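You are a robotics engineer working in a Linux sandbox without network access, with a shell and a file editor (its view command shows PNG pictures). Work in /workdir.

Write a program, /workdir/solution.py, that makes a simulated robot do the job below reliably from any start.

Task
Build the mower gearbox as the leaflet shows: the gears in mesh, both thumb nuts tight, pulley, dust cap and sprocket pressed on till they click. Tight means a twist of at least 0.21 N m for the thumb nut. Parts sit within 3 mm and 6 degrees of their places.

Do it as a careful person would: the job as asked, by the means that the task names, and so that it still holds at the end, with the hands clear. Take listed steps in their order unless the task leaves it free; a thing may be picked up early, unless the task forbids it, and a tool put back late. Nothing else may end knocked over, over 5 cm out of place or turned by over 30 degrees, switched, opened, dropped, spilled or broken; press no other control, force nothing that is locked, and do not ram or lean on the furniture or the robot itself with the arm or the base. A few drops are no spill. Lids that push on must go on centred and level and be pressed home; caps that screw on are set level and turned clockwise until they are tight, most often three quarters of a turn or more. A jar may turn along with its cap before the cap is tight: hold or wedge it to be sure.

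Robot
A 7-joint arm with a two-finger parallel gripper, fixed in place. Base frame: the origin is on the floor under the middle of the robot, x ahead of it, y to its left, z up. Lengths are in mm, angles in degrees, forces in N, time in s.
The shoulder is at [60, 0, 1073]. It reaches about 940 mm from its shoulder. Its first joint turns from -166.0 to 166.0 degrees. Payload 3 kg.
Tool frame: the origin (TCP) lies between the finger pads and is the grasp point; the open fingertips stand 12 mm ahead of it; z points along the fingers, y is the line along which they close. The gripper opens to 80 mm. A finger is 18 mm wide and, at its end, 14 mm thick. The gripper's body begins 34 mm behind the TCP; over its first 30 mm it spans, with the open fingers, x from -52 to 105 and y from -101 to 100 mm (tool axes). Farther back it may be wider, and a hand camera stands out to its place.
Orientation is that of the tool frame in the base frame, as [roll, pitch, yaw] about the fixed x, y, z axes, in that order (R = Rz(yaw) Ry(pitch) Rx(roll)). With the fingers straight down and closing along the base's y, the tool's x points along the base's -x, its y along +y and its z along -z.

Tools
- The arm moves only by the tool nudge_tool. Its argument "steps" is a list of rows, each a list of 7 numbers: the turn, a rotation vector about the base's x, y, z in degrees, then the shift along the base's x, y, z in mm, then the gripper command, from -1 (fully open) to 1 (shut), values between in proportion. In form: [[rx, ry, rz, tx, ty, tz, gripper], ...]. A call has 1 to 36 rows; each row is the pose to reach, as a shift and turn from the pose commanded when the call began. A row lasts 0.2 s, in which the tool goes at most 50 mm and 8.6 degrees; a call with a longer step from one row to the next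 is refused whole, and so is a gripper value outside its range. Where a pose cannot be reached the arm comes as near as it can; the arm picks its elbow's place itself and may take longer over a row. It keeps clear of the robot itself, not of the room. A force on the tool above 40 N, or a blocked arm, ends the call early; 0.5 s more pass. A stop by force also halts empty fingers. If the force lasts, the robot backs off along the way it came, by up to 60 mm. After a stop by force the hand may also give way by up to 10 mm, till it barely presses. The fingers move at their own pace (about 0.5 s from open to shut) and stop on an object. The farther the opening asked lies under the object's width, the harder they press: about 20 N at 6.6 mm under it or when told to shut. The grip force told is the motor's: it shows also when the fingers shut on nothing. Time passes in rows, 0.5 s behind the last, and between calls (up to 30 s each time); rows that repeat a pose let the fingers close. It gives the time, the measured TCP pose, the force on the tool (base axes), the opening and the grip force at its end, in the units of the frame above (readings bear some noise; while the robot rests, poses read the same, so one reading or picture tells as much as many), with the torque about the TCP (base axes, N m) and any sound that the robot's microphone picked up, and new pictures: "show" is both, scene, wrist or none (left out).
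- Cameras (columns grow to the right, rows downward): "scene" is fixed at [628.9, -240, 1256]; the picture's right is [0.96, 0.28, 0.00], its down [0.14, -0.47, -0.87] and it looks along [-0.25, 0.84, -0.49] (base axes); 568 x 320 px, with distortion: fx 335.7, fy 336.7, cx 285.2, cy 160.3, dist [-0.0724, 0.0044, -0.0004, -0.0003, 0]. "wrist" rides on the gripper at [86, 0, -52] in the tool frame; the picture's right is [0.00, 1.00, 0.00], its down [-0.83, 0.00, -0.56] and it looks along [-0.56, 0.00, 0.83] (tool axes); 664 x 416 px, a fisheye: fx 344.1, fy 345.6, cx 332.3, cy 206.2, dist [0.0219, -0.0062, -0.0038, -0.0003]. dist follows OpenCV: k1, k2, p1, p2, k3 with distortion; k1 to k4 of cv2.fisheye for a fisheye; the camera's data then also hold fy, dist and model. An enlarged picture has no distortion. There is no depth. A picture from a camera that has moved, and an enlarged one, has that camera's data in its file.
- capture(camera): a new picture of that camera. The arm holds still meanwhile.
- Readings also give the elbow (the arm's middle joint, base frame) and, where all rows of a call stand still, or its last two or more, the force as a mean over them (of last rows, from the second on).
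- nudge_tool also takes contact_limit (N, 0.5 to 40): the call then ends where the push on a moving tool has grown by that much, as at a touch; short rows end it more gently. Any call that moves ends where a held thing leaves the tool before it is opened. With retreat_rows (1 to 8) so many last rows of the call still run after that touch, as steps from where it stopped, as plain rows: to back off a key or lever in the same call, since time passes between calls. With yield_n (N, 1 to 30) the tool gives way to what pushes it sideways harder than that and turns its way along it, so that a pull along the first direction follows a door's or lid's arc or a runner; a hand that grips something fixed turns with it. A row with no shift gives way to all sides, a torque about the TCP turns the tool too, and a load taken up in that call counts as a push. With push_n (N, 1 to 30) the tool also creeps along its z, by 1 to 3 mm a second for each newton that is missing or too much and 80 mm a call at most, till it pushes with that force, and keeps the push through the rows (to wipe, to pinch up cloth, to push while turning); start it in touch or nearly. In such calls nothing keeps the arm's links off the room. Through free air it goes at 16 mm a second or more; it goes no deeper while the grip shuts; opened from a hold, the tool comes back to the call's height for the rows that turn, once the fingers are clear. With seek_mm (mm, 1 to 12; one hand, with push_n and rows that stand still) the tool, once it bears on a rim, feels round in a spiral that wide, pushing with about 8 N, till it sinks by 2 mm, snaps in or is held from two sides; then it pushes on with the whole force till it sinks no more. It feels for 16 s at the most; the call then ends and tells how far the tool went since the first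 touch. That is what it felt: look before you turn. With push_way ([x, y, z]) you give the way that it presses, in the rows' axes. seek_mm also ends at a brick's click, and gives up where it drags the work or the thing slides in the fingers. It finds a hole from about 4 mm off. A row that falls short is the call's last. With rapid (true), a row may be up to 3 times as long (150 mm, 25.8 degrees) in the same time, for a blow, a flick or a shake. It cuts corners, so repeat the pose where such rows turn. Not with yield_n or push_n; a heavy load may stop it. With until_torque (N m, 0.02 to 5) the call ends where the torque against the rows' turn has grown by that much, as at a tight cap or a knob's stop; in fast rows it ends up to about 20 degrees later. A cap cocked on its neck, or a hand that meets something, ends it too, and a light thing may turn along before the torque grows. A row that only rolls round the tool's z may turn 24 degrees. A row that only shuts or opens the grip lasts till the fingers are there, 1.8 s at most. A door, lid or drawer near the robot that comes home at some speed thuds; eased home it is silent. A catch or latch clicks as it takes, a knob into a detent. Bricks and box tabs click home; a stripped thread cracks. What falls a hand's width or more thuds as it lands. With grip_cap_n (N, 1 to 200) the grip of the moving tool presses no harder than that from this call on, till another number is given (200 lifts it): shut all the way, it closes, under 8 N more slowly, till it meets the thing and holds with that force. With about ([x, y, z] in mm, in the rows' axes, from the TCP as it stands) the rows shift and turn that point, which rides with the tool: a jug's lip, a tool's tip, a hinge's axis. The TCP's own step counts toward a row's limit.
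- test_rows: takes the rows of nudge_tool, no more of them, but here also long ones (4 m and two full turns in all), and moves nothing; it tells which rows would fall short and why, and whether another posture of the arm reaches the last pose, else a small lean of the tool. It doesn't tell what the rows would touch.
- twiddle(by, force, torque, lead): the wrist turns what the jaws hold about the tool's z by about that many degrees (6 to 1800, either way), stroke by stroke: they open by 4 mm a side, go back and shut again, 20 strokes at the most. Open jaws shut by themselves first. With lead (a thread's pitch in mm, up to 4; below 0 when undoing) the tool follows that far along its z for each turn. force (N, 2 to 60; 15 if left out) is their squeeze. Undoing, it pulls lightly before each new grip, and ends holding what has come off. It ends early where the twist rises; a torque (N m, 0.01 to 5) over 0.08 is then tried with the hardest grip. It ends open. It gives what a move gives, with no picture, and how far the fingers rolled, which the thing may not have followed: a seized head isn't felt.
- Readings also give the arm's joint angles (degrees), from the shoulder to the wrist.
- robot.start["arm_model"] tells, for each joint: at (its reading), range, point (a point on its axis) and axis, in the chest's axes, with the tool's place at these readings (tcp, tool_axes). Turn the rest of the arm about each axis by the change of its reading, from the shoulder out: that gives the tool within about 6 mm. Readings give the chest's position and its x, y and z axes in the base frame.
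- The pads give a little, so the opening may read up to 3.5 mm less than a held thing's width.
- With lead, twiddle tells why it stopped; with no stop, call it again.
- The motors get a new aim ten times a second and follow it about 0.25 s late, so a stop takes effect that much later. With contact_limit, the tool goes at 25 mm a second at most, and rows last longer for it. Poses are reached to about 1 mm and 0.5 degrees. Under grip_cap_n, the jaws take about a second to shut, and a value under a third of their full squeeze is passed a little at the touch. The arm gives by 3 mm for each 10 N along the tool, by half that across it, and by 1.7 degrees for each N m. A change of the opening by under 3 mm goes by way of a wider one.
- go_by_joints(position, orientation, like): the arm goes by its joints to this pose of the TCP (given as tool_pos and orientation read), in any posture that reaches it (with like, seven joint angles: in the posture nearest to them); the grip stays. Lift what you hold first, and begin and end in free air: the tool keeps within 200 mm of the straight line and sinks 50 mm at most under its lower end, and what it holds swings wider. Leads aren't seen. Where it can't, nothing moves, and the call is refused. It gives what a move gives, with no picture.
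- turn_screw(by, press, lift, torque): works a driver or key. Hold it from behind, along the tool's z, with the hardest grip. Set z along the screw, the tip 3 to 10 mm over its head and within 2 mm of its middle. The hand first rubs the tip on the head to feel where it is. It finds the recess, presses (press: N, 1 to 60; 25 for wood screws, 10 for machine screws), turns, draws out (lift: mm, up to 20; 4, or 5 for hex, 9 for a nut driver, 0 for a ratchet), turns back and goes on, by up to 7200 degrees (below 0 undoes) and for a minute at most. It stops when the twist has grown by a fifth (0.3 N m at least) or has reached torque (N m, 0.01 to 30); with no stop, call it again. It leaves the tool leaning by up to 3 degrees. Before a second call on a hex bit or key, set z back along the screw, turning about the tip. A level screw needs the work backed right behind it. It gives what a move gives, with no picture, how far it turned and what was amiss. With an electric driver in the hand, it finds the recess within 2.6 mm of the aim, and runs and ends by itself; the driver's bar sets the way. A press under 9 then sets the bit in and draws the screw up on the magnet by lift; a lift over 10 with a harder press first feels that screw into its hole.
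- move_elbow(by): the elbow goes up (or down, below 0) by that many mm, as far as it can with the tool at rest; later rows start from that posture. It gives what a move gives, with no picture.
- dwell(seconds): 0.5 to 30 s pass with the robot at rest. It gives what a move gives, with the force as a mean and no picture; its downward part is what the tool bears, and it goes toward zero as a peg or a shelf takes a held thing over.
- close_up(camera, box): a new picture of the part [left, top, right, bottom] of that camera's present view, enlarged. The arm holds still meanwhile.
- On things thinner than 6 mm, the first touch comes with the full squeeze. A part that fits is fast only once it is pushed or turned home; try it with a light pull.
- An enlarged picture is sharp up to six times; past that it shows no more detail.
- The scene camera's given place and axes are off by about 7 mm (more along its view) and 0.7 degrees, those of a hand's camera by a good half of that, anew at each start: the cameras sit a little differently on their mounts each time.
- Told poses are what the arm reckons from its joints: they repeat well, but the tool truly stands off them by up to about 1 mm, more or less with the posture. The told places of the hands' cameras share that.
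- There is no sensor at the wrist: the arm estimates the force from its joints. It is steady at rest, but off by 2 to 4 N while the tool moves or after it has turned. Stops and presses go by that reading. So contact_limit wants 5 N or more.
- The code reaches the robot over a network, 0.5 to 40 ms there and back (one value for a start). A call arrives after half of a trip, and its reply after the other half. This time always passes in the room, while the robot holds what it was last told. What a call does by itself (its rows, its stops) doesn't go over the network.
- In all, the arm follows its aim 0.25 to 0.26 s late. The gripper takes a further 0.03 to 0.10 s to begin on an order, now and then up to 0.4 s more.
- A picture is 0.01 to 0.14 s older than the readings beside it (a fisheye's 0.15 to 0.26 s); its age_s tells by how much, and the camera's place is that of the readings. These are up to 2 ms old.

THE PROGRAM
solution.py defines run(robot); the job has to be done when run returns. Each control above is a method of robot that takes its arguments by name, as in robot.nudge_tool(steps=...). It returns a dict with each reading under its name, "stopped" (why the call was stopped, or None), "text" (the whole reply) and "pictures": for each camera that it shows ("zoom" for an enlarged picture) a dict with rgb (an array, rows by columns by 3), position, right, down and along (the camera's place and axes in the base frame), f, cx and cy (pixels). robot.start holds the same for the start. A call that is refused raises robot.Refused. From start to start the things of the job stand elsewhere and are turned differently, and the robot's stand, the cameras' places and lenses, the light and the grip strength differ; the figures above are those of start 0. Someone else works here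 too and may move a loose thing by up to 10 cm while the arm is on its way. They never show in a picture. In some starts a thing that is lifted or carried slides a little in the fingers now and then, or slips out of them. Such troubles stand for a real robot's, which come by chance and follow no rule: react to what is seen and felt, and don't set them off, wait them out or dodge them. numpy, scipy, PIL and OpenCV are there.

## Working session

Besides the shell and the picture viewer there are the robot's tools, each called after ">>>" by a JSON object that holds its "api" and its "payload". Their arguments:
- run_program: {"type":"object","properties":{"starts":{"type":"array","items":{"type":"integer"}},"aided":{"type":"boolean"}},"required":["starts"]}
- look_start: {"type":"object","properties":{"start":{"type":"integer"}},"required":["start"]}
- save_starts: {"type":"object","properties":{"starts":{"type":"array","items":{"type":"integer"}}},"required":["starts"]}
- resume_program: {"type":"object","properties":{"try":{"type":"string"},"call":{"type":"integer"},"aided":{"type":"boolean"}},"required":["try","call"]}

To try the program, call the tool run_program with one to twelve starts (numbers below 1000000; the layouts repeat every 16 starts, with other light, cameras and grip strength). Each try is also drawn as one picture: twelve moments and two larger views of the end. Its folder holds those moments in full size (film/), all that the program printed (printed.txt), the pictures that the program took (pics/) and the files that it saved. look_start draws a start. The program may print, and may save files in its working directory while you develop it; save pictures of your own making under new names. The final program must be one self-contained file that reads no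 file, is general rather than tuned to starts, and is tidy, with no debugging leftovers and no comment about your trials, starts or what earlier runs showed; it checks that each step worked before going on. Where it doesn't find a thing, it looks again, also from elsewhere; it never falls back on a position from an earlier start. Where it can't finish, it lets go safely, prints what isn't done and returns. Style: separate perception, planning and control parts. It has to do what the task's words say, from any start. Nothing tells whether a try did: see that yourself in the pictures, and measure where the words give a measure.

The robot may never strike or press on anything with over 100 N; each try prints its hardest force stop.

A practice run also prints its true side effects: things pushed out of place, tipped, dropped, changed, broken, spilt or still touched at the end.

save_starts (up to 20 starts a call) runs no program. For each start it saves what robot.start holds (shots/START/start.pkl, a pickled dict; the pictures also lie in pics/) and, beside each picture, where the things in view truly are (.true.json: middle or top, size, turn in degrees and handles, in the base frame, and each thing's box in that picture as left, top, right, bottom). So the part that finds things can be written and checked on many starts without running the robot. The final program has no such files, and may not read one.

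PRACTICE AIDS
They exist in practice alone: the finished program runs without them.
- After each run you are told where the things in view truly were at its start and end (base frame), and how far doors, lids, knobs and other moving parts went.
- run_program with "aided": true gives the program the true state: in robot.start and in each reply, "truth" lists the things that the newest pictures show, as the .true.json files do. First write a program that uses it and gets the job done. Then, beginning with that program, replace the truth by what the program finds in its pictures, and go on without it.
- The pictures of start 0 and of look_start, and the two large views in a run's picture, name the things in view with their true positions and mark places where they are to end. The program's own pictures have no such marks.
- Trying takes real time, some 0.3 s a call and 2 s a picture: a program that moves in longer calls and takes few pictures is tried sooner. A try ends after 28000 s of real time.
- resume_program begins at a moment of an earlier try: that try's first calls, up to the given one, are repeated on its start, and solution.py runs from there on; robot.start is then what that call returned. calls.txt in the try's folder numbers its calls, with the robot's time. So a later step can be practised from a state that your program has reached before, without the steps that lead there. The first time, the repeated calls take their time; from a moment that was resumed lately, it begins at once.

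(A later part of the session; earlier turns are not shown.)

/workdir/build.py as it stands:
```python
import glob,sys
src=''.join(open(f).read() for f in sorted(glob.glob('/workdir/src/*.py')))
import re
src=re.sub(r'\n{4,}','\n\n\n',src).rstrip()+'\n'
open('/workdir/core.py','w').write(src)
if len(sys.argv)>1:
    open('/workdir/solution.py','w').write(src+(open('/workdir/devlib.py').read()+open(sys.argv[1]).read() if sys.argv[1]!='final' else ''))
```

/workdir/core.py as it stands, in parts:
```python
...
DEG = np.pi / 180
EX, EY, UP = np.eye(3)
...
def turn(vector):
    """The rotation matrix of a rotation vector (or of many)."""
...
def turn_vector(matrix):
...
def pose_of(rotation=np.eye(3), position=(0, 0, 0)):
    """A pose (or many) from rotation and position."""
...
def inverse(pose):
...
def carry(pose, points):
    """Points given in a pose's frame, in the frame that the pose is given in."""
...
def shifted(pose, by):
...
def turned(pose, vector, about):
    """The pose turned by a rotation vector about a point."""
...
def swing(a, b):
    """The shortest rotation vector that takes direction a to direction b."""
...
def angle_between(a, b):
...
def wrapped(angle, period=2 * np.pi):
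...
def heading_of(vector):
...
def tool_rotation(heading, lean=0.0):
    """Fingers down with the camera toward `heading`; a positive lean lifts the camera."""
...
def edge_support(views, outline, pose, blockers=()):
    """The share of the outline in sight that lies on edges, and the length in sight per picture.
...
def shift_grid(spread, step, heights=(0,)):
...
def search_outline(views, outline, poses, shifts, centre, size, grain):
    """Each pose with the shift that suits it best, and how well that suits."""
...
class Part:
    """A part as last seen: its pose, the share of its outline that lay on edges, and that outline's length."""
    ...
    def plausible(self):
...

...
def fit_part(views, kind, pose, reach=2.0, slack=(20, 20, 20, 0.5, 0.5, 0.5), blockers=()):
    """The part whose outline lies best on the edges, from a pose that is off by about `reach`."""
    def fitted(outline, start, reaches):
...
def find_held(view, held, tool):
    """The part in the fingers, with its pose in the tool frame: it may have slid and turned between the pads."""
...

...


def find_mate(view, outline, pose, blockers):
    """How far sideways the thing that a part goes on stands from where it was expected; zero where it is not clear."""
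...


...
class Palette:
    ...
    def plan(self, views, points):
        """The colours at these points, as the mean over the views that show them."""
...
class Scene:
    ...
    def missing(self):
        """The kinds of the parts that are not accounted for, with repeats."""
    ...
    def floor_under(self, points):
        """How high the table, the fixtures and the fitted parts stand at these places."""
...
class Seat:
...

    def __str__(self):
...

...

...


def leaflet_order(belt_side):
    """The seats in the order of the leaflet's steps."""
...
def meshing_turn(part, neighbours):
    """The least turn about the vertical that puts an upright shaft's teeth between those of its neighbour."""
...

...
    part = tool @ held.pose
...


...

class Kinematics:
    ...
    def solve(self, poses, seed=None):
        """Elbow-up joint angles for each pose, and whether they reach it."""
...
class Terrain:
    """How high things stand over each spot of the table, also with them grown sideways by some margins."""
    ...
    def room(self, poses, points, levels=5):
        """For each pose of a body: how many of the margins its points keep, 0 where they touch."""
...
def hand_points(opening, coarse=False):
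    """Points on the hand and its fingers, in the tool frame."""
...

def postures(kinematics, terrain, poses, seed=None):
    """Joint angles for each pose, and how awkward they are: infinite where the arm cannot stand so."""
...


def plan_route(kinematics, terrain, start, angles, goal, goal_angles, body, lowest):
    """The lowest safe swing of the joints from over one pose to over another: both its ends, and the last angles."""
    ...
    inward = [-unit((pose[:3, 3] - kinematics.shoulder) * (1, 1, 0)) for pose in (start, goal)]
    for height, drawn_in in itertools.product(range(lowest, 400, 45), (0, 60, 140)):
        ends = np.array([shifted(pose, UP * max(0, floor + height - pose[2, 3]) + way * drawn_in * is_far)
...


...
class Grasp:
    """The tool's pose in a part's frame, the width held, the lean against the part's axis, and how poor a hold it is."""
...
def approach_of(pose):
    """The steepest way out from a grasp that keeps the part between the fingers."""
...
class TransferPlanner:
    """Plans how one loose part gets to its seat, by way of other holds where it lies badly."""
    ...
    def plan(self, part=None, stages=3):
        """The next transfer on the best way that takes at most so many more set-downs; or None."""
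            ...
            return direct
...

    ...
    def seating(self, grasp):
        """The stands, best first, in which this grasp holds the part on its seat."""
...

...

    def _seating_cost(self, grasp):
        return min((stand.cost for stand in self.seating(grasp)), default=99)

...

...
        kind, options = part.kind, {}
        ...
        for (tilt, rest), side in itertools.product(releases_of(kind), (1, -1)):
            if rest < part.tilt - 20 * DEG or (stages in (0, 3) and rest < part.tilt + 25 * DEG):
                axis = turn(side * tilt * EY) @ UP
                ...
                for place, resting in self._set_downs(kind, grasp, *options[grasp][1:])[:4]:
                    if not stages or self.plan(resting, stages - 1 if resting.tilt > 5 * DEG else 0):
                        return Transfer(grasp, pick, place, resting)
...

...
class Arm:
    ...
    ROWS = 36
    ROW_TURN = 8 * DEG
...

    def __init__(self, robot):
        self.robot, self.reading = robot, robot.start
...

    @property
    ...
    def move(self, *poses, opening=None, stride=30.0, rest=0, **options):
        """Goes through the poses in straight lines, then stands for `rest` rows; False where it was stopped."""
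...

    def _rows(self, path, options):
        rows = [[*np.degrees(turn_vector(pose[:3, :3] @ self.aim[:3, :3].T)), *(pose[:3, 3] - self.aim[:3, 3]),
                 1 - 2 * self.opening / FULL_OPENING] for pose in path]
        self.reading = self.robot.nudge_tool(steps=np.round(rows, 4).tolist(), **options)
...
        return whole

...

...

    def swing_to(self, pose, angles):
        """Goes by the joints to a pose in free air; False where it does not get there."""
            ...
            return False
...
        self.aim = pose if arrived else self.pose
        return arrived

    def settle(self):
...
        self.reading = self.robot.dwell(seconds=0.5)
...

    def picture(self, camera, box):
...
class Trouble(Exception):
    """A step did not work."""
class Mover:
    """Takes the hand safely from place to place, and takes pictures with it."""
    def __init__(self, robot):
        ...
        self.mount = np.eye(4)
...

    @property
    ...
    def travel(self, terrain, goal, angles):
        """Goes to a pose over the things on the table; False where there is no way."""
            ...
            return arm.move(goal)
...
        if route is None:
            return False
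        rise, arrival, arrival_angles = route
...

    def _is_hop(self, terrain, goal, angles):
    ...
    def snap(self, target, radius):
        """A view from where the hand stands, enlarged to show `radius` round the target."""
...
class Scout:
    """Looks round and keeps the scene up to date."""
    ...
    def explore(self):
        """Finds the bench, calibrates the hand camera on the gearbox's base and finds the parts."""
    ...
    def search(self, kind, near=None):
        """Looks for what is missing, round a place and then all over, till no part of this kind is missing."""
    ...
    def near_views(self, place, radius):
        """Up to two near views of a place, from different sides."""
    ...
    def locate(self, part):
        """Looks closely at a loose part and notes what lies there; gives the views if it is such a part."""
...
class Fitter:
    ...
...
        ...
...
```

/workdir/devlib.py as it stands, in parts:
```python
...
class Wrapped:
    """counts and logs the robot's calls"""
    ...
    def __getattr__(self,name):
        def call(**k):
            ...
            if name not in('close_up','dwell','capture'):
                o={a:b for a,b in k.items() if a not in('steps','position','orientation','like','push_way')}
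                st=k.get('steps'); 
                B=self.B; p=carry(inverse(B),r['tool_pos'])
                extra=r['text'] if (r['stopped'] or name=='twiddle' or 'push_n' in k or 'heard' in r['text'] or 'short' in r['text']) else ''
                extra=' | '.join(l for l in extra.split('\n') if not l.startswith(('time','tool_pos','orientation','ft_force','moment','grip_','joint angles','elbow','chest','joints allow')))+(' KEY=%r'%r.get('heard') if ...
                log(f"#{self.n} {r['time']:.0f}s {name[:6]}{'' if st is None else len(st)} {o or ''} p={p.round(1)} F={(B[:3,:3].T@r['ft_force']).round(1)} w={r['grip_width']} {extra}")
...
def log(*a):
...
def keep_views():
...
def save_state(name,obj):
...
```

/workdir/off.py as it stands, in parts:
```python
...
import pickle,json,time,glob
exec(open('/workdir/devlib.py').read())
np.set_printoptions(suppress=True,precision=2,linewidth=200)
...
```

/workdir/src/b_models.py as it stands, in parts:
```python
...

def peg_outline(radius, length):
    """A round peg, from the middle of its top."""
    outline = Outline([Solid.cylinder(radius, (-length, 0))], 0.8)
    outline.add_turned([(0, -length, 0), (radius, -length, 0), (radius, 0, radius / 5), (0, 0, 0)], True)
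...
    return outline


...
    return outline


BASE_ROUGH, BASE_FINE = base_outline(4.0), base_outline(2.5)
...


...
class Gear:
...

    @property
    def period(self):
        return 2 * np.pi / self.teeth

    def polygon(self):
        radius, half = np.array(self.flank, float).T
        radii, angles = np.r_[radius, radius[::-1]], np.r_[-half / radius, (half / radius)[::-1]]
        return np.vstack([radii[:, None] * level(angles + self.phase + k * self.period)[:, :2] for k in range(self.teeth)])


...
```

```bash
cd /workdir && cat > ed.py <<'EOF'
def edit(p,*pairs):
    p='/workdir/src/'+p; s=open(p).read()
    for a,b in pairs:
        assert a in s,(p,a); s=s.replace(a,b)
    open(p,'w').write(s)
def cut(p,a,b,new):
    p='/workdir/src/'+p; s=open(p).read(); i=s.index(a); j=s.index(b,i) if b else len(s)
    open(p,'w').write(s[:i]+new+s[j:])
EOF
python3 - <<'EOF'
from ed import *
edit('c3_parts.py',("return self.support > 0.2 + 2.8 / np.sqrt(self.length + 1)","return self.length > min(5 * self.kind.size, 220) and self.support > 0.2 + 2.8 / np.sqrt(self.length)"))
cut('e1_arm.py','    def _rows','    def swing_to','''    def _rows(self, path, options):
        rows = [[*np.degrees(turn_vector(pose[:3, :3] @ self.aim[:3, :3].T)), *(pose[:3, 3] - self.aim[:3, 3]),
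                 1 - 2 * self.opening / FULL_OPENING] for pose in path]
        self.reading = self.robot.nudge_tool(steps=np.round(rows, 4).tolist(), **options)
        self.clicked |= any(word in str(self.reading.get("heard")) for word in ("snap", "click"))
        whole = not self.reading["stopped"] and np.linalg.norm((self.pose - path[-1])[:2, 3]) < 10
        self.aim = path[-1] if whole else self.pose
        if whole and "push_n" in options:
            self.aim = shifted(self.aim, UP * ((self.pose - self.aim)[2, 3] - self.GIVE * options["push_n"]))
        return whole

    def press(self, force, *poses, rest=0, **options):
        """Creeps down till it pushes with this force, and keeps the push through the poses and `rest` rows."""
        return self.move(*poses, rest=min(rest, self.ROWS), push_n=force, push_way=[0, 0, -1], **options)

    def twiddle(self, degrees, torque):
        """Screws on what is between the jaws; True where the twist ended it."""
        self.reading = self.robot.twiddle(by=degrees, force=15, torque=torque, lead=THREAD_PITCH * np.sign(degrees))
        self.aim, self.opening = self.pose, self.width
        return bool(self.reading["stopped"])

''')
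edit('e1_arm.py',("    ROW_TURN = 8 * DEG\n","    ROW_TURN = 8 * DEG\n    GIVE = 0.35     # mm for each newton of push\n"),
("        self.aim, self.opening = self.pose, FULL_OPENING\n","        self.aim, self.opening, self.clicked = self.pose, FULL_OPENING, False\n"),
('''    @property
    def force(self):
        return np.array(self.reading.get("mean force") or self.reading["ft_force"], float)

''',''),
('''    def settle(self):
        self.reading = self.robot.dwell(seconds=0.5)
''','''    def settle(self):
        """Lets the arm come to rest in free air, and takes its pose as the aim if the two have drifted apart."""
        self.reading = self.robot.dwell(seconds=0.5)
        if np.linalg.norm((self.pose - self.aim)[:3, 3]) > 1.5 or not np.allclose(self.pose[:3, :3], self.aim[:3, :3], atol=0.012):
            self.aim = self.pose
'''),
('''        arrived = np.linalg.norm(self.pose[:3, 3] - pose[:3, 3]) < 3
''','''        arrived = not self.reading["stopped"] and np.linalg.norm((self.pose - pose)[:3, 3]) < 8
'''))
edit('e2_mover.py',('''        route = plan_route(self.kinematics, terrain, arm.aim, arm.angles, goal, angles, self.body)
''','''        route = plan_route(self.kinematics, terrain, arm.aim, arm.angles, goal, angles, self.body, 60 if self.held else 120)
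'''),('''        if not np.allclose(rise, arm.aim, atol=1):
            arm.move(rise)
        return arm.swing_to(arrival, arrival_angles) and (np.allclose(arrival, goal, atol=0.01) or arm.move(goal))
''','''        return ((np.allclose(rise, arm.aim, atol=1) or arm.move(rise)) and arm.swing_to(arrival, arrival_angles)
                and (np.allclose(arrival, goal, atol=0.01) or arm.move(goal)))
'''))
edit('d2_paths.py',("goal, goal_angles, body):","goal, goal_angles, body, lowest):"),
("itertools.product((60, 120, 160, 200, 260, 320), (0, 60, 140))","itertools.product(range(lowest, 400, 45), (0, 60, 140))"))
edit('d0_order.py',('''    def __str__(self):
        return f"{self.kind.name} at {self.x:+.0f} mm along the base"
''','''    def __str__(self):
        return f"{self.kind.name} at {self.x:+.0f} mm along the base, {self.z:.0f} mm over the board"

    def mate(self, scene):
        """The outline and the pose of what the part goes on."""
        if self.kind in SHAFTS:
            return BUSH.fine, scene.place(self.x, 0, self.entry - BUSH.height)
        if self.entry == BASE_TOP:
            return BORE, scene.place(self.x, 0, BASE_TOP)
        return STUD if self.entry == STUD_TOP else SHAFT_END, scene.place(self.x, 0, self.entry)

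    def gap_of(self, scene, part):
        """How far over the seat a part stands on its mate; infinite where it stands elsewhere or askew."""
        pose = inverse(scene.place(self.x, 0, self.z)) @ part.pose
        if part.kind.ends_alike and pose[2, 2] < 0:
            pose = part.kind.posed(carry(pose, part.kind.middle), -pose[:3, 2])
        askew = angle_between(pose[:3, 2], UP) > 6 * DEG or (not part.kind.round and abs(pose[1, 0]) > 0.03)
        on_mate = np.linalg.norm(pose[:2, 3]) < 4 and -4 < pose[2, 3] < self.entry - self.z + 2
        return pose[2, 3] if on_mate and not askew else np.inf
'''),
('''def stood_on(tool, held, foot):
    """The pose nearest to `tool` in which the held part stands upright with its foot at a place."""
    part = tool @ held.pose
    return shifted(turned(tool, swing(part[:3, 2], UP), part[:3, 3]), foot - part[:3, 3])''',
'''def stood_on(tool, held, foot, axis=UP):
    """The pose nearest to `tool` in which the held part has its foot at a place and its axis that way."""
    part = tool @ held.pose
    return shifted(turned(tool, swing(part[:3, 2], axis), part[:3, 3]), foot - part[:3, 3])


def seating_pose(scene, seat, tool, held, foot):
    """The tool's pose with the held part on its seat: the bridge along the base, a gear in mesh."""
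    goal = stood_on(tool, held, foot)
    part = replace(held, pose=goal @ held.pose)
    if seat.kind is BRIDGE:
        return turned(goal, UP * wrapped(heading_of(scene.bench[:3, 0]) - heading_of(part.pose[:3, 0]), np.pi), foot)
    return turned(goal, UP * meshing_turn(part, scene.fitted), foot)'''))
edit('b_models.py',('''def peg_outline(radius, length):
    """A round peg, from the middle of its top."""
    outline = Outline([Solid.cylinder(radius, (-length, 0))], 0.8)
    outline.add_turned([(0, -length, 0), (radius, -length, 0), (radius, 0, radius / 5), (0, 0, 0)], True)
    return outline


''',''),('''BASE_ROUGH, BASE_FINE = base_outline(4.0), base_outline(2.5)
''','''def peg_outline(radius, length):
    """A round peg, from the middle of its top."""
    outline = Outline([Solid.cylinder(radius, (-length, 0))], 0.8)
    outline.add_turned([(0, -length, 0), (radius, -length, 0), (radius, 0, radius / 5), (0, 0, 0)], True)
    outline.creases = outline.creases[outline.creases[:, 0, 2] > -length]
    return outline


def bore_outline(radius):
    outline = Outline([], 0.8)
    outline.add_loop(circle(radius, 0.3), 0, ((0, 1), (0, 1)))
    return outline


BASE_ROUGH, BASE_FINE = base_outline(4.0), base_outline(2.5)
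BORE, STUD, SHAFT_END = bore_outline(9.25), peg_outline(5, 10), peg_outline(6, 16)
'''))
edit('d3_grasps.py',('''    def _seating_cost''','''    def reach_down(self, height, width):
        """The best stand with the fingers straight down, this far apart, at a height over the seat; or None."""
        stands = self.seating(Grasp(pose_of(tool_rotation(0.0), height * UP), width, 0.0, 0.0))
        return stands[0] if stands else None

    def _seating_cost'''),
("        return self._staged(part, stages) or direct","        return self.staged(part, stages) or direct"),
("    def _staged(self, part, stages):","    def staged(self, part, stages=3):"))
EOF
cat > src/e4_handler.py <<'EOF'


class Handler:
    """Takes parts, carries them and lets them go."""

    TOUCH = 9.0
    PAD_GIVE = 1.0

    def __init__(self, mover, scene):
        self.mover, self.arm, self.scene = mover, mover.arm, scene
        self.origin = None          # the stand in which the held part was taken, and the part as it lay
        self.lost_near = None

    def go(self, pose, angles):
        """Travels to a pose, in the posture nearest to these joint angles."""
        angles, reached = self.mover.kinematics.solve(pose[None], angles)
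        arrived = reached[0] and self.mover.travel(Terrain(self.scene), pose, angles[0])
        self.check_hold()
        if not arrived:
            raise Trouble("the arm found no way")

    def check_hold(self):
        if self.mover.held and self.arm.width < 6:
            self.lost_near = carry(self.arm.pose, self.mover.held.middle)
            self.lost_near[2] = self.scene.floor_under(self.lost_near)
            self.mover.held = None
            raise Trouble("the part slipped out of the fingers")

    def rise(self, height):
        self.arm.move(shifted(self.arm.aim, height * approach_of(self.arm.aim)), stride=15)

    def take(self, part, transfer, views):
        """Grips a loose part, after a last look at it from over the grasp, and lifts it."""
        arm, pick, kind = self.arm, transfer.pick, part.kind
        height = max(carry(part.pose, kind.skin)[:, 2].max() - pick.pose[2, 3], 0) + 35
        self.go(shifted(pick.pose, height * approach_of(pick.pose)), pick.angles)
        arm.move(opening=pick.opening, rest=2)
        goal = shifted(pick.pose, self._last_look(part, views))
        if not arm.move(goal, stride=10, contact_limit=self.TOUCH):
            if np.linalg.norm((arm.pose - goal)[:3, 3]) > 3:
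                self.rise(height)
                raise Trouble("the fingers met something")
            self.rise(1)
        arm.move(opening=0, rest=1)
        if abs(arm.width + self.PAD_GIVE - transfer.grasp.width) > 3.5:
            self.let_go(pick.opening, height)
            raise Trouble("the fingers did not close on the part")
        self.scene.loose.remove(part)
        miss = carry(inverse(arm.pose), goal[:3, 3]) * (1, 0, 1)
        self.mover.held, self.origin = Part(kind, shifted(inverse(transfer.grasp.pose), miss)), (pick, part)
        self.rise(height)
        self.check_hold()

    def _last_look(self, part, views):
        """How far the part lies from where it was seen before."""
        view, screens = self.mover.snap(part.middle, part.kind.size + 12), self.scene.screens(part.middle, part)
        seen = fit_part([view], part.kind, part.pose, 1.5, (1, 1, 1, 0.01, 0.01, 0.05), screens)
        if seen.support < 0.55 * part.support or np.linalg.norm(seen.middle - part.middle) > 4:
            raise Trouble("the part is no longer where it was")
        return fit_part([*views, view], part.kind, part.pose, 1.5, blockers=screens).middle - part.middle

    def let_go(self, opening, height):
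        self.arm.move(opening=opening, rest=1)
        self.mover.held = None
        self.rise(height)

    def set_down(self, place, resting):
        """Lowers the held part onto a free spot till it touches, and lets it go."""
        arm = self.arm
        self.go(shifted(place.pose, 30 * UP), place.angles)
        if arm.move(shifted(place.pose, 8 * UP), stride=5, contact_limit=self.TOUCH):
            arm.move(shifted(place.pose, -10 * UP), stride=2, contact_limit=6)
        self.check_hold()
        self.rise(0.8)
        self.scene.loose.append(resting)
        self.let_go(place.opening, resting.kind.height + 25)

    def put_back(self):
        """Puts the held part back where it was taken."""
        pick, part = self.origin
        held = self.mover.held
        axis = part.axis * np.sign(part.axis @ pick.pose[:3, :3] @ held.axis)
        pose = stood_on(pick.pose, held, part.middle - axis * held.kind.height / 2, axis)
        free = Terrain(self.scene).room(shifted(pose, 2 * UP)[None], hand_points(pick.opening), 1)[0]
        self.set_down(replace(pick, pose=pose) if free else pick, part)
EOF
cat > src/e5_fitter.py <<'EOF'


class Fitter:
    """Puts the part in the hand on its seat, and makes it fast there."""

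    HOME = 4.0          # a part that is this near its seat drops the rest of the way
    TIGHT = 0.3         # N m
    NUT_GRIP = 18.0     # the height over a nut's foot at which it is turned

    def __init__(self, handler, scout):
        self.handler, self.scout = handler, scout
        self.mover, self.arm, self.scene = handler.mover, handler.arm, handler.scene

    def place(self, seat, stand):
        """Puts the held part on its mate and lets it go; gives the part as it should stand then."""
        for spiral in (3, 4, 6):
            goal = self._line_up(seat, stand)
            self.arm.clicked = False
            if self._insert(seat, goal, spiral):
                break
            self.handler.rise(seat.entry + 12 - seat.z - self._gap(goal))
            self.handler.check_hold()
        else:
            raise Trouble("the part does not go on")
        part = replace(self.mover.held, pose=self.arm.pose @ self.mover.held.pose)
        if seat.kind is NUT:
            self.arm.twiddle(360, self.TIGHT)
        self.handler.let_go(max(stand.opening, self.arm.opening), 45)
        return part

    def _line_up(self, seat, stand):
        """Holds the part over its mate and looks at both; gives the tool's pose with the part on its seat."""
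        arm, scene, kind = self.arm, self.scene, seat.kind
        self.handler.go(shifted(stand.pose, UP * (seat.entry - seat.z + 20)), stand.angles)
        view = self.mover.snap(carry(arm.pose, self.mover.held.pose[:3, 3]), min(kind.height + 25, 80) if kind.round else 200)
        self.handler.check_hold()
        held = find_held(view, self.mover.held, arm.pose)
        log('held',held.middle-self.mover.held.middle,held.axis-self.mover.held.axis,round(held.support,2),round(held.length))
        if held.support < 0.4:
            raise Trouble("the part's place in the fingers is not clear")
        turned_by = angle_between(arm.pose[:3, :3] @ held.axis, UP)
        self.mover.held = held
        if turned_by > (4 if kind is NUT else 25) * DEG:
            raise Trouble("the part has turned in the fingers")
        blockers = [*replace(held, pose=arm.pose @ held.pose).solids, *scene.blockers()]
        foot = scene.place(seat.x, 0, seat.z)[:3, 3] + (find_mate(view, *seat.mate(scene), blockers) if kind.round else 0)
        log('mate',carry(inverse(scene.bench),foot)-(seat.x,0,seat.z))
        goal = seating_pose(scene, seat, arm.pose, held, foot)
        if not Terrain(scene).room(shifted(goal, self.HOME * UP)[None], self.mover.hand, 1)[0]:
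            raise Trouble("the hand has no room at the seat with this hold")
        return goal

    def _gap(self, goal):
        return (self.arm.pose - goal)[2, 3]

    def _insert(self, seat, goal, spiral):
        """Pushes the part onto its mate, feeling for the way where it bears on a rim; True where it went on."""
        arm, depth = self.arm, seat.entry - seat.z
        arm.move(shifted(goal, UP * (depth + 12)), shifted(goal, UP * (depth + 3)), stride=5, rest=1)
        arm.press(8, rest=int(depth / 3) + 8)
        log('gap',self._gap(goal).round(1))
        if seat.kind is NUT:
            return not arm.press(8, rest=10, seek_mm=spiral) and self._gap(goal) < depth + 1.5
        enough = depth - 3 if seat.kind in PRESS_ONS else self.HOME
        for _ in range(3):
            self.handler.check_hold()
            gap = self._gap(goal)
            if gap < enough:
                break
            if seat.kind in SHAFTS and gap < depth - 1.5:
                self._wiggle(carry(arm.pose, self.mover.held.pose[:3, 3]))
            if self._gap(goal) > enough:
                arm.press(10, rest=15, seek_mm=spiral)
            log('gap',self._gap(goal).round(1))
            if self._gap(goal) > gap - 1.5:
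                break
        if self._gap(goal) >= enough:
            return False
        for force in (14, 20) if seat.kind in PRESS_ONS else ():
            if not arm.clicked:
                arm.press(force, rest=12)
        return True

    def _wiggle(self, foot):
        """Turns a shaft to and fro under a light push, so that its teeth find the gaps of the next gear."""
        angles = np.r_[np.arange(1, 9), np.arange(7, -9, -1), np.arange(-7, 1)] * 1.2 * DEG
        self.arm.press(6, *(turned(self.arm.aim, angle * UP, foot) for angle in angles))

    def secure(self, seat, part):
        """Sees that a part that was let go on its mate is home and fast, and notes it as fitted."""
        part = self._inspect(seat, part)
        if seat.kind is NUT:
            part = self._tighten(seat, part)
        elif seat.kind in PRESS_ONS and not self.arm.clicked:
            part = self._press_home(seat, part)
        if seat.gap_of(self.scene, part) > 2.5:
            self.scene.loose.append(part)
            raise Trouble("the part is not home")
        pose = self.scene.place(seat.x, 0, seat.z)
        spin = heading_of(part.pose[:3, 0]) - heading_of(pose[:3, 0]) if part.kind.gears else 0
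        self.scene.fitted.append(replace(part, pose=pose @ pose_of(turn(spin * UP))))

    def _inspect(self, seat, part):
        """The part as it stands on its mate, from where the hand is and, in doubt, from two more sides."""
        scene, kind = self.scene, seat.kind
        views, seen = [self.mover.snap(part.middle, kind.size + 25)], None
        for more in (False, True):
            views += self.scout.near_views(part.middle, kind.size + 25) if more else []
            seen = find_on_mate(views, part, scene.place(seat.x, 0, seat.z), seat.entry - seat.z, scene.blockers())
            gap = seat.gap_of(scene, seen)
            log('seated',carry(inverse(scene.bench),seen.pose[:3,3])-(seat.x,0,seat.z),round(seen.tilt/DEG,1),round(seen.support,2),round(seen.length))
            if seen.support > 0.45 and gap < (np.inf if more or kind is NUT else 2.5):
                return seen
        self.handler.lost_near = part.middle
        raise Trouble("the part did not stay on its seat")

    def _stand_over(self, seat, height, width):
        """Takes the hand over a seat with the fingers down and this far apart; gives its pose at a height there."""
        planner = TransferPlanner(self.mover.kinematics, self.scene, None, self.scene.place(seat.x, 0, seat.z))
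        stand = planner.reach_down(height, width)
        if stand is None:
            raise Trouble("the hand has no room at the seat")
        self.handler.go(shifted(stand.pose, 55 * UP), stand.angles)
        self.arm.move(opening=width, rest=2)
        return stand.pose

    def _tighten(self, seat, nut):
        """Screws a nut that stands on its stud down till it is tight."""
        for _ in range(6):
            gap = seat.gap_of(self.scene, nut)
            pose = self._stand_over(seat, self.NUT_GRIP, 2 * NUT.radius + 12)
            self.arm.move(shifted(pose, UP * max(gap, 0)), stride=10, contact_limit=self.handler.TOUCH)
            stopped = self.arm.twiddle(1800 if gap > 3 else 1080, self.TIGHT)
            self.handler.rise(45)
            nut = self._inspect(seat, nut)
            if stopped and seat.gap_of(self.scene, nut) < 2.5:
                return nut
        self.scene.loose.append(nut)
        raise Trouble("the nut does not come tight")

    def _press_home(self, seat, part):
        """Presses a part down its shaft with the shut fingertips till it clicks."""
        arm = self.arm
        pose = self._stand_over(seat, part.kind.height + FINGER_REACH + 2, 0)
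        arm.move(shifted(pose, UP * (max(seat.gap_of(self.scene, part), 0) + 4)), stride=10, contact_limit=self.handler.TOUCH)
        for force in (12, 22, 30):
            if not arm.clicked:
                arm.press(force, rest=15)
        self.handler.rise(55)
        arm.move(opening=FULL_OPENING, rest=2)
        return self._inspect(seat, part)
EOF
cat > src/f_builder.py <<'EOF'


class Builder:
    """Works through the leaflet, and tries each step again till it has worked."""

    TRIES = 14

    def __init__(self, robot):
        self.mover = Mover(robot)
        self.scout = Scout(self.mover)
        self.scene = self.handler = self.fitter = None
        self.to_do = leaflet_order(-1)

    def prepare(self):
        self.scout.explore()
        self.scene, self.to_do = self.scout.scene, leaflet_order(self.scout.belt_side)
        self.handler = Handler(self.mover, self.scene)
        self.fitter = Fitter(self.handler, self.scout)

    def fill_next_seat(self):
        seat, reason = self.to_do[0], "it kept needing another hold"
        for _ in range(self.TRIES):
            try:
                if self.mover.held:
                    self.handler.put_back()
                if self._advance(seat):
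                    self.to_do.pop(0)
                    return
            except Trouble as trouble:
                reason = trouble
                log('TROUBLE',trouble)
        raise Trouble(f"the {seat} could not be fitted: {reason}")

    def _planner(self, part, seat):
        return TransferPlanner(self.mover.kinematics, self.scene, part, self.scene.place(seat.x, 0, seat.z))

    def _advance(self, seat):
        """Brings a part one transfer nearer to the seat; True once it is fitted."""
        if self.handler.lost_near is not None:
            self.scout.search(seat.kind, self.handler.lost_near)
            self.handler.lost_near = None
        part, aside = self._choose(seat)
        place, kind = part.middle, part.kind
        views = self.scout.locate(part)
        log('locate',part.kind.name,carry(inverse(self.scene.bench),part.middle).round(),part.middle-place,round(part.support,2),round(part.tilt/DEG),len(views))
        if not views:
            self.scout.search(kind, place)
            return False
        if not aside and seat.gap_of(self.scene, part) < (np.inf if kind in (NUT, *PRESS_ONS) else 2.5):
            self.scene.loose.remove(part)
            self.mover.arm.clicked = False
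            self.fitter.secure(seat, part)
            return True
        transfer = self._planner(part, seat).staged(part, 0) if aside else self._planner(part, seat).plan()
        if transfer is None:
            raise Trouble("there is no way to take the part")
        log('transfer',round(transfer.grasp.lean/DEG),transfer.grasp.width,transfer.grasp.pose[:3,3],round(transfer.pick.cost,1),round(transfer.place.cost,1),transfer.resting and round(transfer.resting.tilt/DEG))
        self.handler.take(part, transfer, views)
        if transfer.resting:
            self.handler.set_down(transfer.place, transfer.resting)
            return False
        self.fitter.secure(seat, self.fitter.place(seat, transfer.place))
        return True

    def _choose(self, seat):
        """The part to take next, and whether it is only in the way of the one that is wanted."""
        scene = self.scene
        if all(part.kind is not seat.kind for part in scene.loose):
            self.scout.search(seat.kind)
        parts = [part for part in scene.loose if part.kind is seat.kind]
        if not parts:
            raise Trouble("no such part was found")
        foot = scene.place(seat.x, 0, seat.z)[:3, 3]
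        for part in parts:
            if part.distance(foot) < 40:
                return part, False
        planners = {part: self._planner(part, seat) for part in parts}
        direct = {part: planners[part].direct(part) for part in parts}
        for part in sorted(parts, key=lambda part: direct[part].cost if direct[part] else 50 + part.tilt):
            if direct[part] or planners[part].plan():
                return part, False
        nearness = {other: min(other.distance(place) for place in [foot] + [part.middle for part in parts])
                    for other in scene.loose if other not in parts}
        for other in sorted(nearness, key=nearness.get)[:4]:
            if self._planner(other, seat).staged(other, 0):
                return other, True
        return parts[0], False

    def withdraw(self):
        """Lets go of anything still held, and takes the hand clear."""
        arm = self.mover.arm
        if self.mover.held:
            try:
                self.handler.put_back()
            except Trouble:
                arm.move(shifted(arm.aim, -300 * UP), stride=5, contact_limit=8)
                self.handler.let_go(arm.width + 10, 40)
        arm.move(shifted(arm.aim, 100 * UP))


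def run(robot):
    builder = Builder(robot)
    try:
        builder.prepare()
        while builder.to_do:
            builder.fill_next_seat()
        print("The gearbox is built.")
    except (Trouble, robot.Refused) as trouble:
        print(f"Stopped: {trouble}. Not done: {'; '.join(map(str, builder.to_do))}.")
    finally:
        builder.withdraw()
EOF
python3 - <<'EOF'
from ed import *
edit('c3_parts.py',('''def find_mate(''','''def find_on_mate(views, part, seat, travel, blockers):
    """The part as it stands upright over a seat, up to `travel` above it."""
    kind = part.kind
    upright = pose_of(turn(swing(part.axis, UP)) @ part.pose[:3, :3], seat[:3, 3])
    poses = shifted(upright, np.arange(0, travel + 1, 1.5)[:, None] * UP)
    poses, merit = search_outline(views, kind.rough, poses, shift_grid(0.8, 0.8), carry(poses[len(poses) // 2], kind.middle),
                                  kind.size + travel / 2, 0.5 + kind.size / 50)
    home, higher = (fit_part(views, kind, pose, 1.5, (0.5, 0.5, 1.5, 0.03, 0.03, 0.5), blockers)
                    for pose in (upright, poses[merit.argmax()]))
    return higher if higher.support > home.support + 0.04 else home


def find_mate('''))
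edit('e2_mover.py',('''    @property
    def body(self):
        return hand_with(self.held, self.arm.width)
''','''    @property
    def hand(self):
        return hand_points(round(self.arm.width))

    @property
    def body(self):
        """Points on the hand and on the part that it holds."""
        return np.vstack([self.hand, carry(self.held.pose, self.held.kind.skin)]) if self.held else self.hand
'''),("        self.held = None\n","        self.held = None        # the part in the fingers, with its pose in the tool frame\n"))
cut('d2_paths.py','def hand_with','def postures','')
edit('d3_grasps.py',('''        """The best transfer to a free spot from which the part can be taken better."""''',
'''        """The best transfer to a free spot from which the part can be taken better; with no `stages`, to any."""'''),
("(stages == 3 and rest","(stages in (0, 3) and rest"),
("                    if self.plan(resting,","                    if not stages or self.plan(resting,"))
EOF
cat > dev3.py <<'EOF'
def run(robot):
    global ROBOT
    fresh='arm_model' in robot.start and robot.start['time']<1
    ROBOT=robot=Wrapped(robot); keep_views(); t=time.process_time()
    if not fresh:
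        b=load_state(RESUME); b.mover.arm.__dict__.setdefault('clicked',False)
        b.handler=Handler(b.mover,b.scene); b.fitter=Fitter(b.handler,b.scout)
        b.to_do=leaflet_order(-1)[len(b.scene.fitted):]
    else:
        b=Builder(robot); b.prepare(); save_state('explored',b); log('missing',[k.name for k in b.scene.missing()])
    robot.B=b.scene.bench
    try:
        while b.to_do and len(b.scene.fitted)<STOP:
            log('=====',b.to_do[0]); b.fill_next_seat(); save_state(f'done{len(b.scene.fitted)}',b)
    except Trouble as e: print('TROUBLE',e)
    b.withdraw()
    print('fitted',len(b.scene.fitted),'cpu',round(time.process_time()-t))
EOF
python3 - <<'EOF'
s=open('/workdir/devlib.py').read()
s=s.replace("or 'ound' in r['text'])","or 'heard' in r['text'] or 'short' in r['text'])").replace("'elbow','chest')))","'elbow','chest','joints allow')))+(' KEY=%r'%r.get('heard') if 'heard' in r['text'] else '')")
s=s.replace("if a not in('steps','position','orientation','like')","if a not in('steps','position','orientation','like','push_way')")
open('/workdir/devlib.py','w').write(s)
EOF
./mk.sh dev3.py 016 done12
cat > t16.py <<'EOF'
from off import *
import core
core.log=print
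for run in ('016','017'):
    V=run_views(run); seats=leaflet_order(-1); k=0 if run=='016' else 12
    for v in V:
        if '_line_up' in v.tag.split('/')[0]:
            S=state('016' if k<=12 else '017',f'done{k}').scene if k else state('016','done1').scene
            if not k: S.fitted=[]
            seat=seats[k]; t=time.time(); h=find_held(v,v.held,v.tool)
            bl=[*replace(h,pose=v.tool@h.pose).solids,*S.blockers()]
            o,p=seat.mate(S); m=find_mate(v,o,p,bl)
            print(seat.kind.name[:6],h.middle-v.held.middle,round(h.support,2),'mate',v.tool[:3,:3].T@m,np.round(edge_support([v],o,shifted(p,m),bl),2),end=' '); k+=1
        elif v.tag.split('/')[0]=='_insert' and v.held is None:
            q=find_on_mate([v],Part(seat.kind,S.place(seat.x,0,seat.z)),S.place(seat.x,0,seat.z),seat.entry-seat.z,S.blockers())
            print('seated',carry(inverse(S.bench),q.pose[:3,3])-(seat.x,0,seat.z),round(q.support,2),round(seat.gap_of(S,q),1),round(time.time()-t))
EOF
export OMP_NUM_THREADS=1 OPENBLAS_NUM_THREADS=1; timeout 400 python3 t16.py
```

```text
call 473
bush [-0.02  0.53  0.8 ] 0.8 mate [ 0.19  0.23 -0.  ] [ 0.92 49.6 ] seated [ 0.58 -0.49  1.26] 0.83 1.3 0
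bush [-0.17  0.85 -0.45] 0.69 mate [ 0.44 -0.24  0.  ] [ 0.92 57.6 ] seated [0.2  0.66 1.57] 0.84 1.6 0
bush [-2.81  0.36 -0.02] 0.76 mate [-0.41 -0.59 -0.  ] [ 0.92 57.6 ] seated [0.02 0.49 0.92] 0.86 0.9 0
pinion [ 2.07  1.34 -1.37] 0.65 mate [-0.76 -0.9   0.  ] [  0.64 106.2 ] seated [1.01 0.45 1.17] 0.79 1.2 0
double [ 0.68  0.59 -1.65] 0.56 mate [-1.08 -0.98  0.62] [  0.73 200.7 ] seated [ 2.41 -1.06  2.07] 0.7 2.1 0
large  [ 2.28  0.61 -1.78] 0.47 mate [-0.54 -0.62  0.  ] [  0.86 145.8 ] seated [ 1.42 -0.14  2.3 ] 0.66 2.3 0
pillar [-0.09  0.81 -0.14] 0.74 mate [-0.45 -0.72  0.  ] [ 0.7  65.33] seated [0.02 0.74 1.75] 0.83 1.7 0
pillar [-0.    0.46 -0.3 ] 0.79 mate [0.18 0.26 0.  ] [ 0.69 65.6 ] seated [ 0.36 -0.88  0.83] 0.86 0.8 0
bridge [-0.3   0.17 -0.32] 0.79 mate [0. 0. 0.] [0. 0.] seated [ 0.12 -0.11  0.05] 0.82 0.1 0
bush [-0.22  0.85 -1.03] 0.73 mate [0. 0. 0.] [0.13 6.93] seated [-0.54 -0.03  1.59] 0.82 1.6 0
bush [-0.15  0.99 -0.26] 0.69 mate [-0.18  0.56 -0.  ] [ 0.84 25.33] seated [-0.02  0.1   0.59] 0.83 0.6 0
bush [-0.22  0.93 -0.74] 0.73 mate [0. 0. 0.] [ 0.44 15.87] seated [0.1  0.21 0.58] 0.84 0.6 0
thumb  [-0.82  1.21 -0.96] 0.82 mate [-0.44 -0.09 -0.  ] [ 0.77 63.2 ] seated [-0.34  0.2   1.18] 0.87 1.2 0
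thumb  [0.08 0.79 0.94] 0.76 mate [0.72 0.93 0.  ] [ 0.77 65.33] seated [-0.56 -0.02  0.6 ] 0.87 0.6 0
pulley [-0.46  0.78  0.11] 0.75 mate [0. 0. 0.] [0.07 1.73] seated [-0.1   0.84  0.26] 0.79 0.3 0
dust c [-0.1   0.22 -0.63] 0.73 mate [0. 0. 0.] [ 0.26 13.33] seated [0.1  0.55 0.32] 0.91 0.3 0
sprock [ 2.34  0.37 -1.96] 0.52 mate [0. 0. 0.] [ 0.12 14.13] seated [ 1.75 -1.65  0.85] 0.68 0.8 0
```

```bash
cd /workdir; wc -l src/*; cat mk.sh; cat dev3.py; ls runs | tail
```

```text
    98 src/a_math.py
   346 src/b_models.py
   121 src/c1_views.py
   185 src/c2_edges.py
   119 src/c3_parts.py
   147 src/c4_survey.py
    57 src/c5_scene.py
    73 src/d0_order.py
    56 src/d1_kin.py
   100 src/d2_paths.py
   211 src/d3_grasps.py
    83 src/e1_arm.py
    64 src/e2_mover.py
   118 src/e3_scout.py
    85 src/e4_handler.py
   151 src/e5_fitter.py
   111 src/f_builder.py
  2125 total
#!/bin/bash
# mk.sh devfile [run state] ; STOP env
cd /workdir; python3 build.py $1
R=None; if [ -n "$2" ]; then f=$(ls /workdir/runs/$2*/state_$3.pkl); R="'$f'"; python3 -c "import pickle;print('call',pickle.load(open('$f','rb'))[0])"; fi
echo "RESUME=$R; STOP=${STOP:-99}" >> solution.py; python3 -c "import solution"
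def run(robot):
    global ROBOT
    fresh='arm_model' in robot.start and robot.start['time']<1
    ROBOT=robot=Wrapped(robot); keep_views(); t=time.process_time()
    if not fresh:
        b=load_state(RESUME); b.mover.arm.__dict__.setdefault('clicked',False)
        b.handler=Handler(b.mover,b.scene); b.fitter=Fitter(b.handler,b.scout)
        b.to_do=leaflet_order(-1)[len(b.scene.fitted):]
    else:
        b=Builder(robot); b.prepare(); save_state('explored',b); log('missing',[k.name for k in b.scene.missing()])
    robot.B=b.scene.bench
    try:
        while b.to_do and len(b.scene.fitted)<STOP:
            log('=====',b.to_do[0]); b.fill_next_seat(); save_state(f'done{len(b.scene.fitted)}',b)
    except Trouble as e: print('TROUBLE',e)
    b.withdraw()
    print('fitted',len(b.scene.fitted),'cpu',round(time.process_time()-t))
011_start13
011_start2
011_start3
011_start7
012_start8
013_start0
014_start0
015_start0
016_start0
017_start0
```

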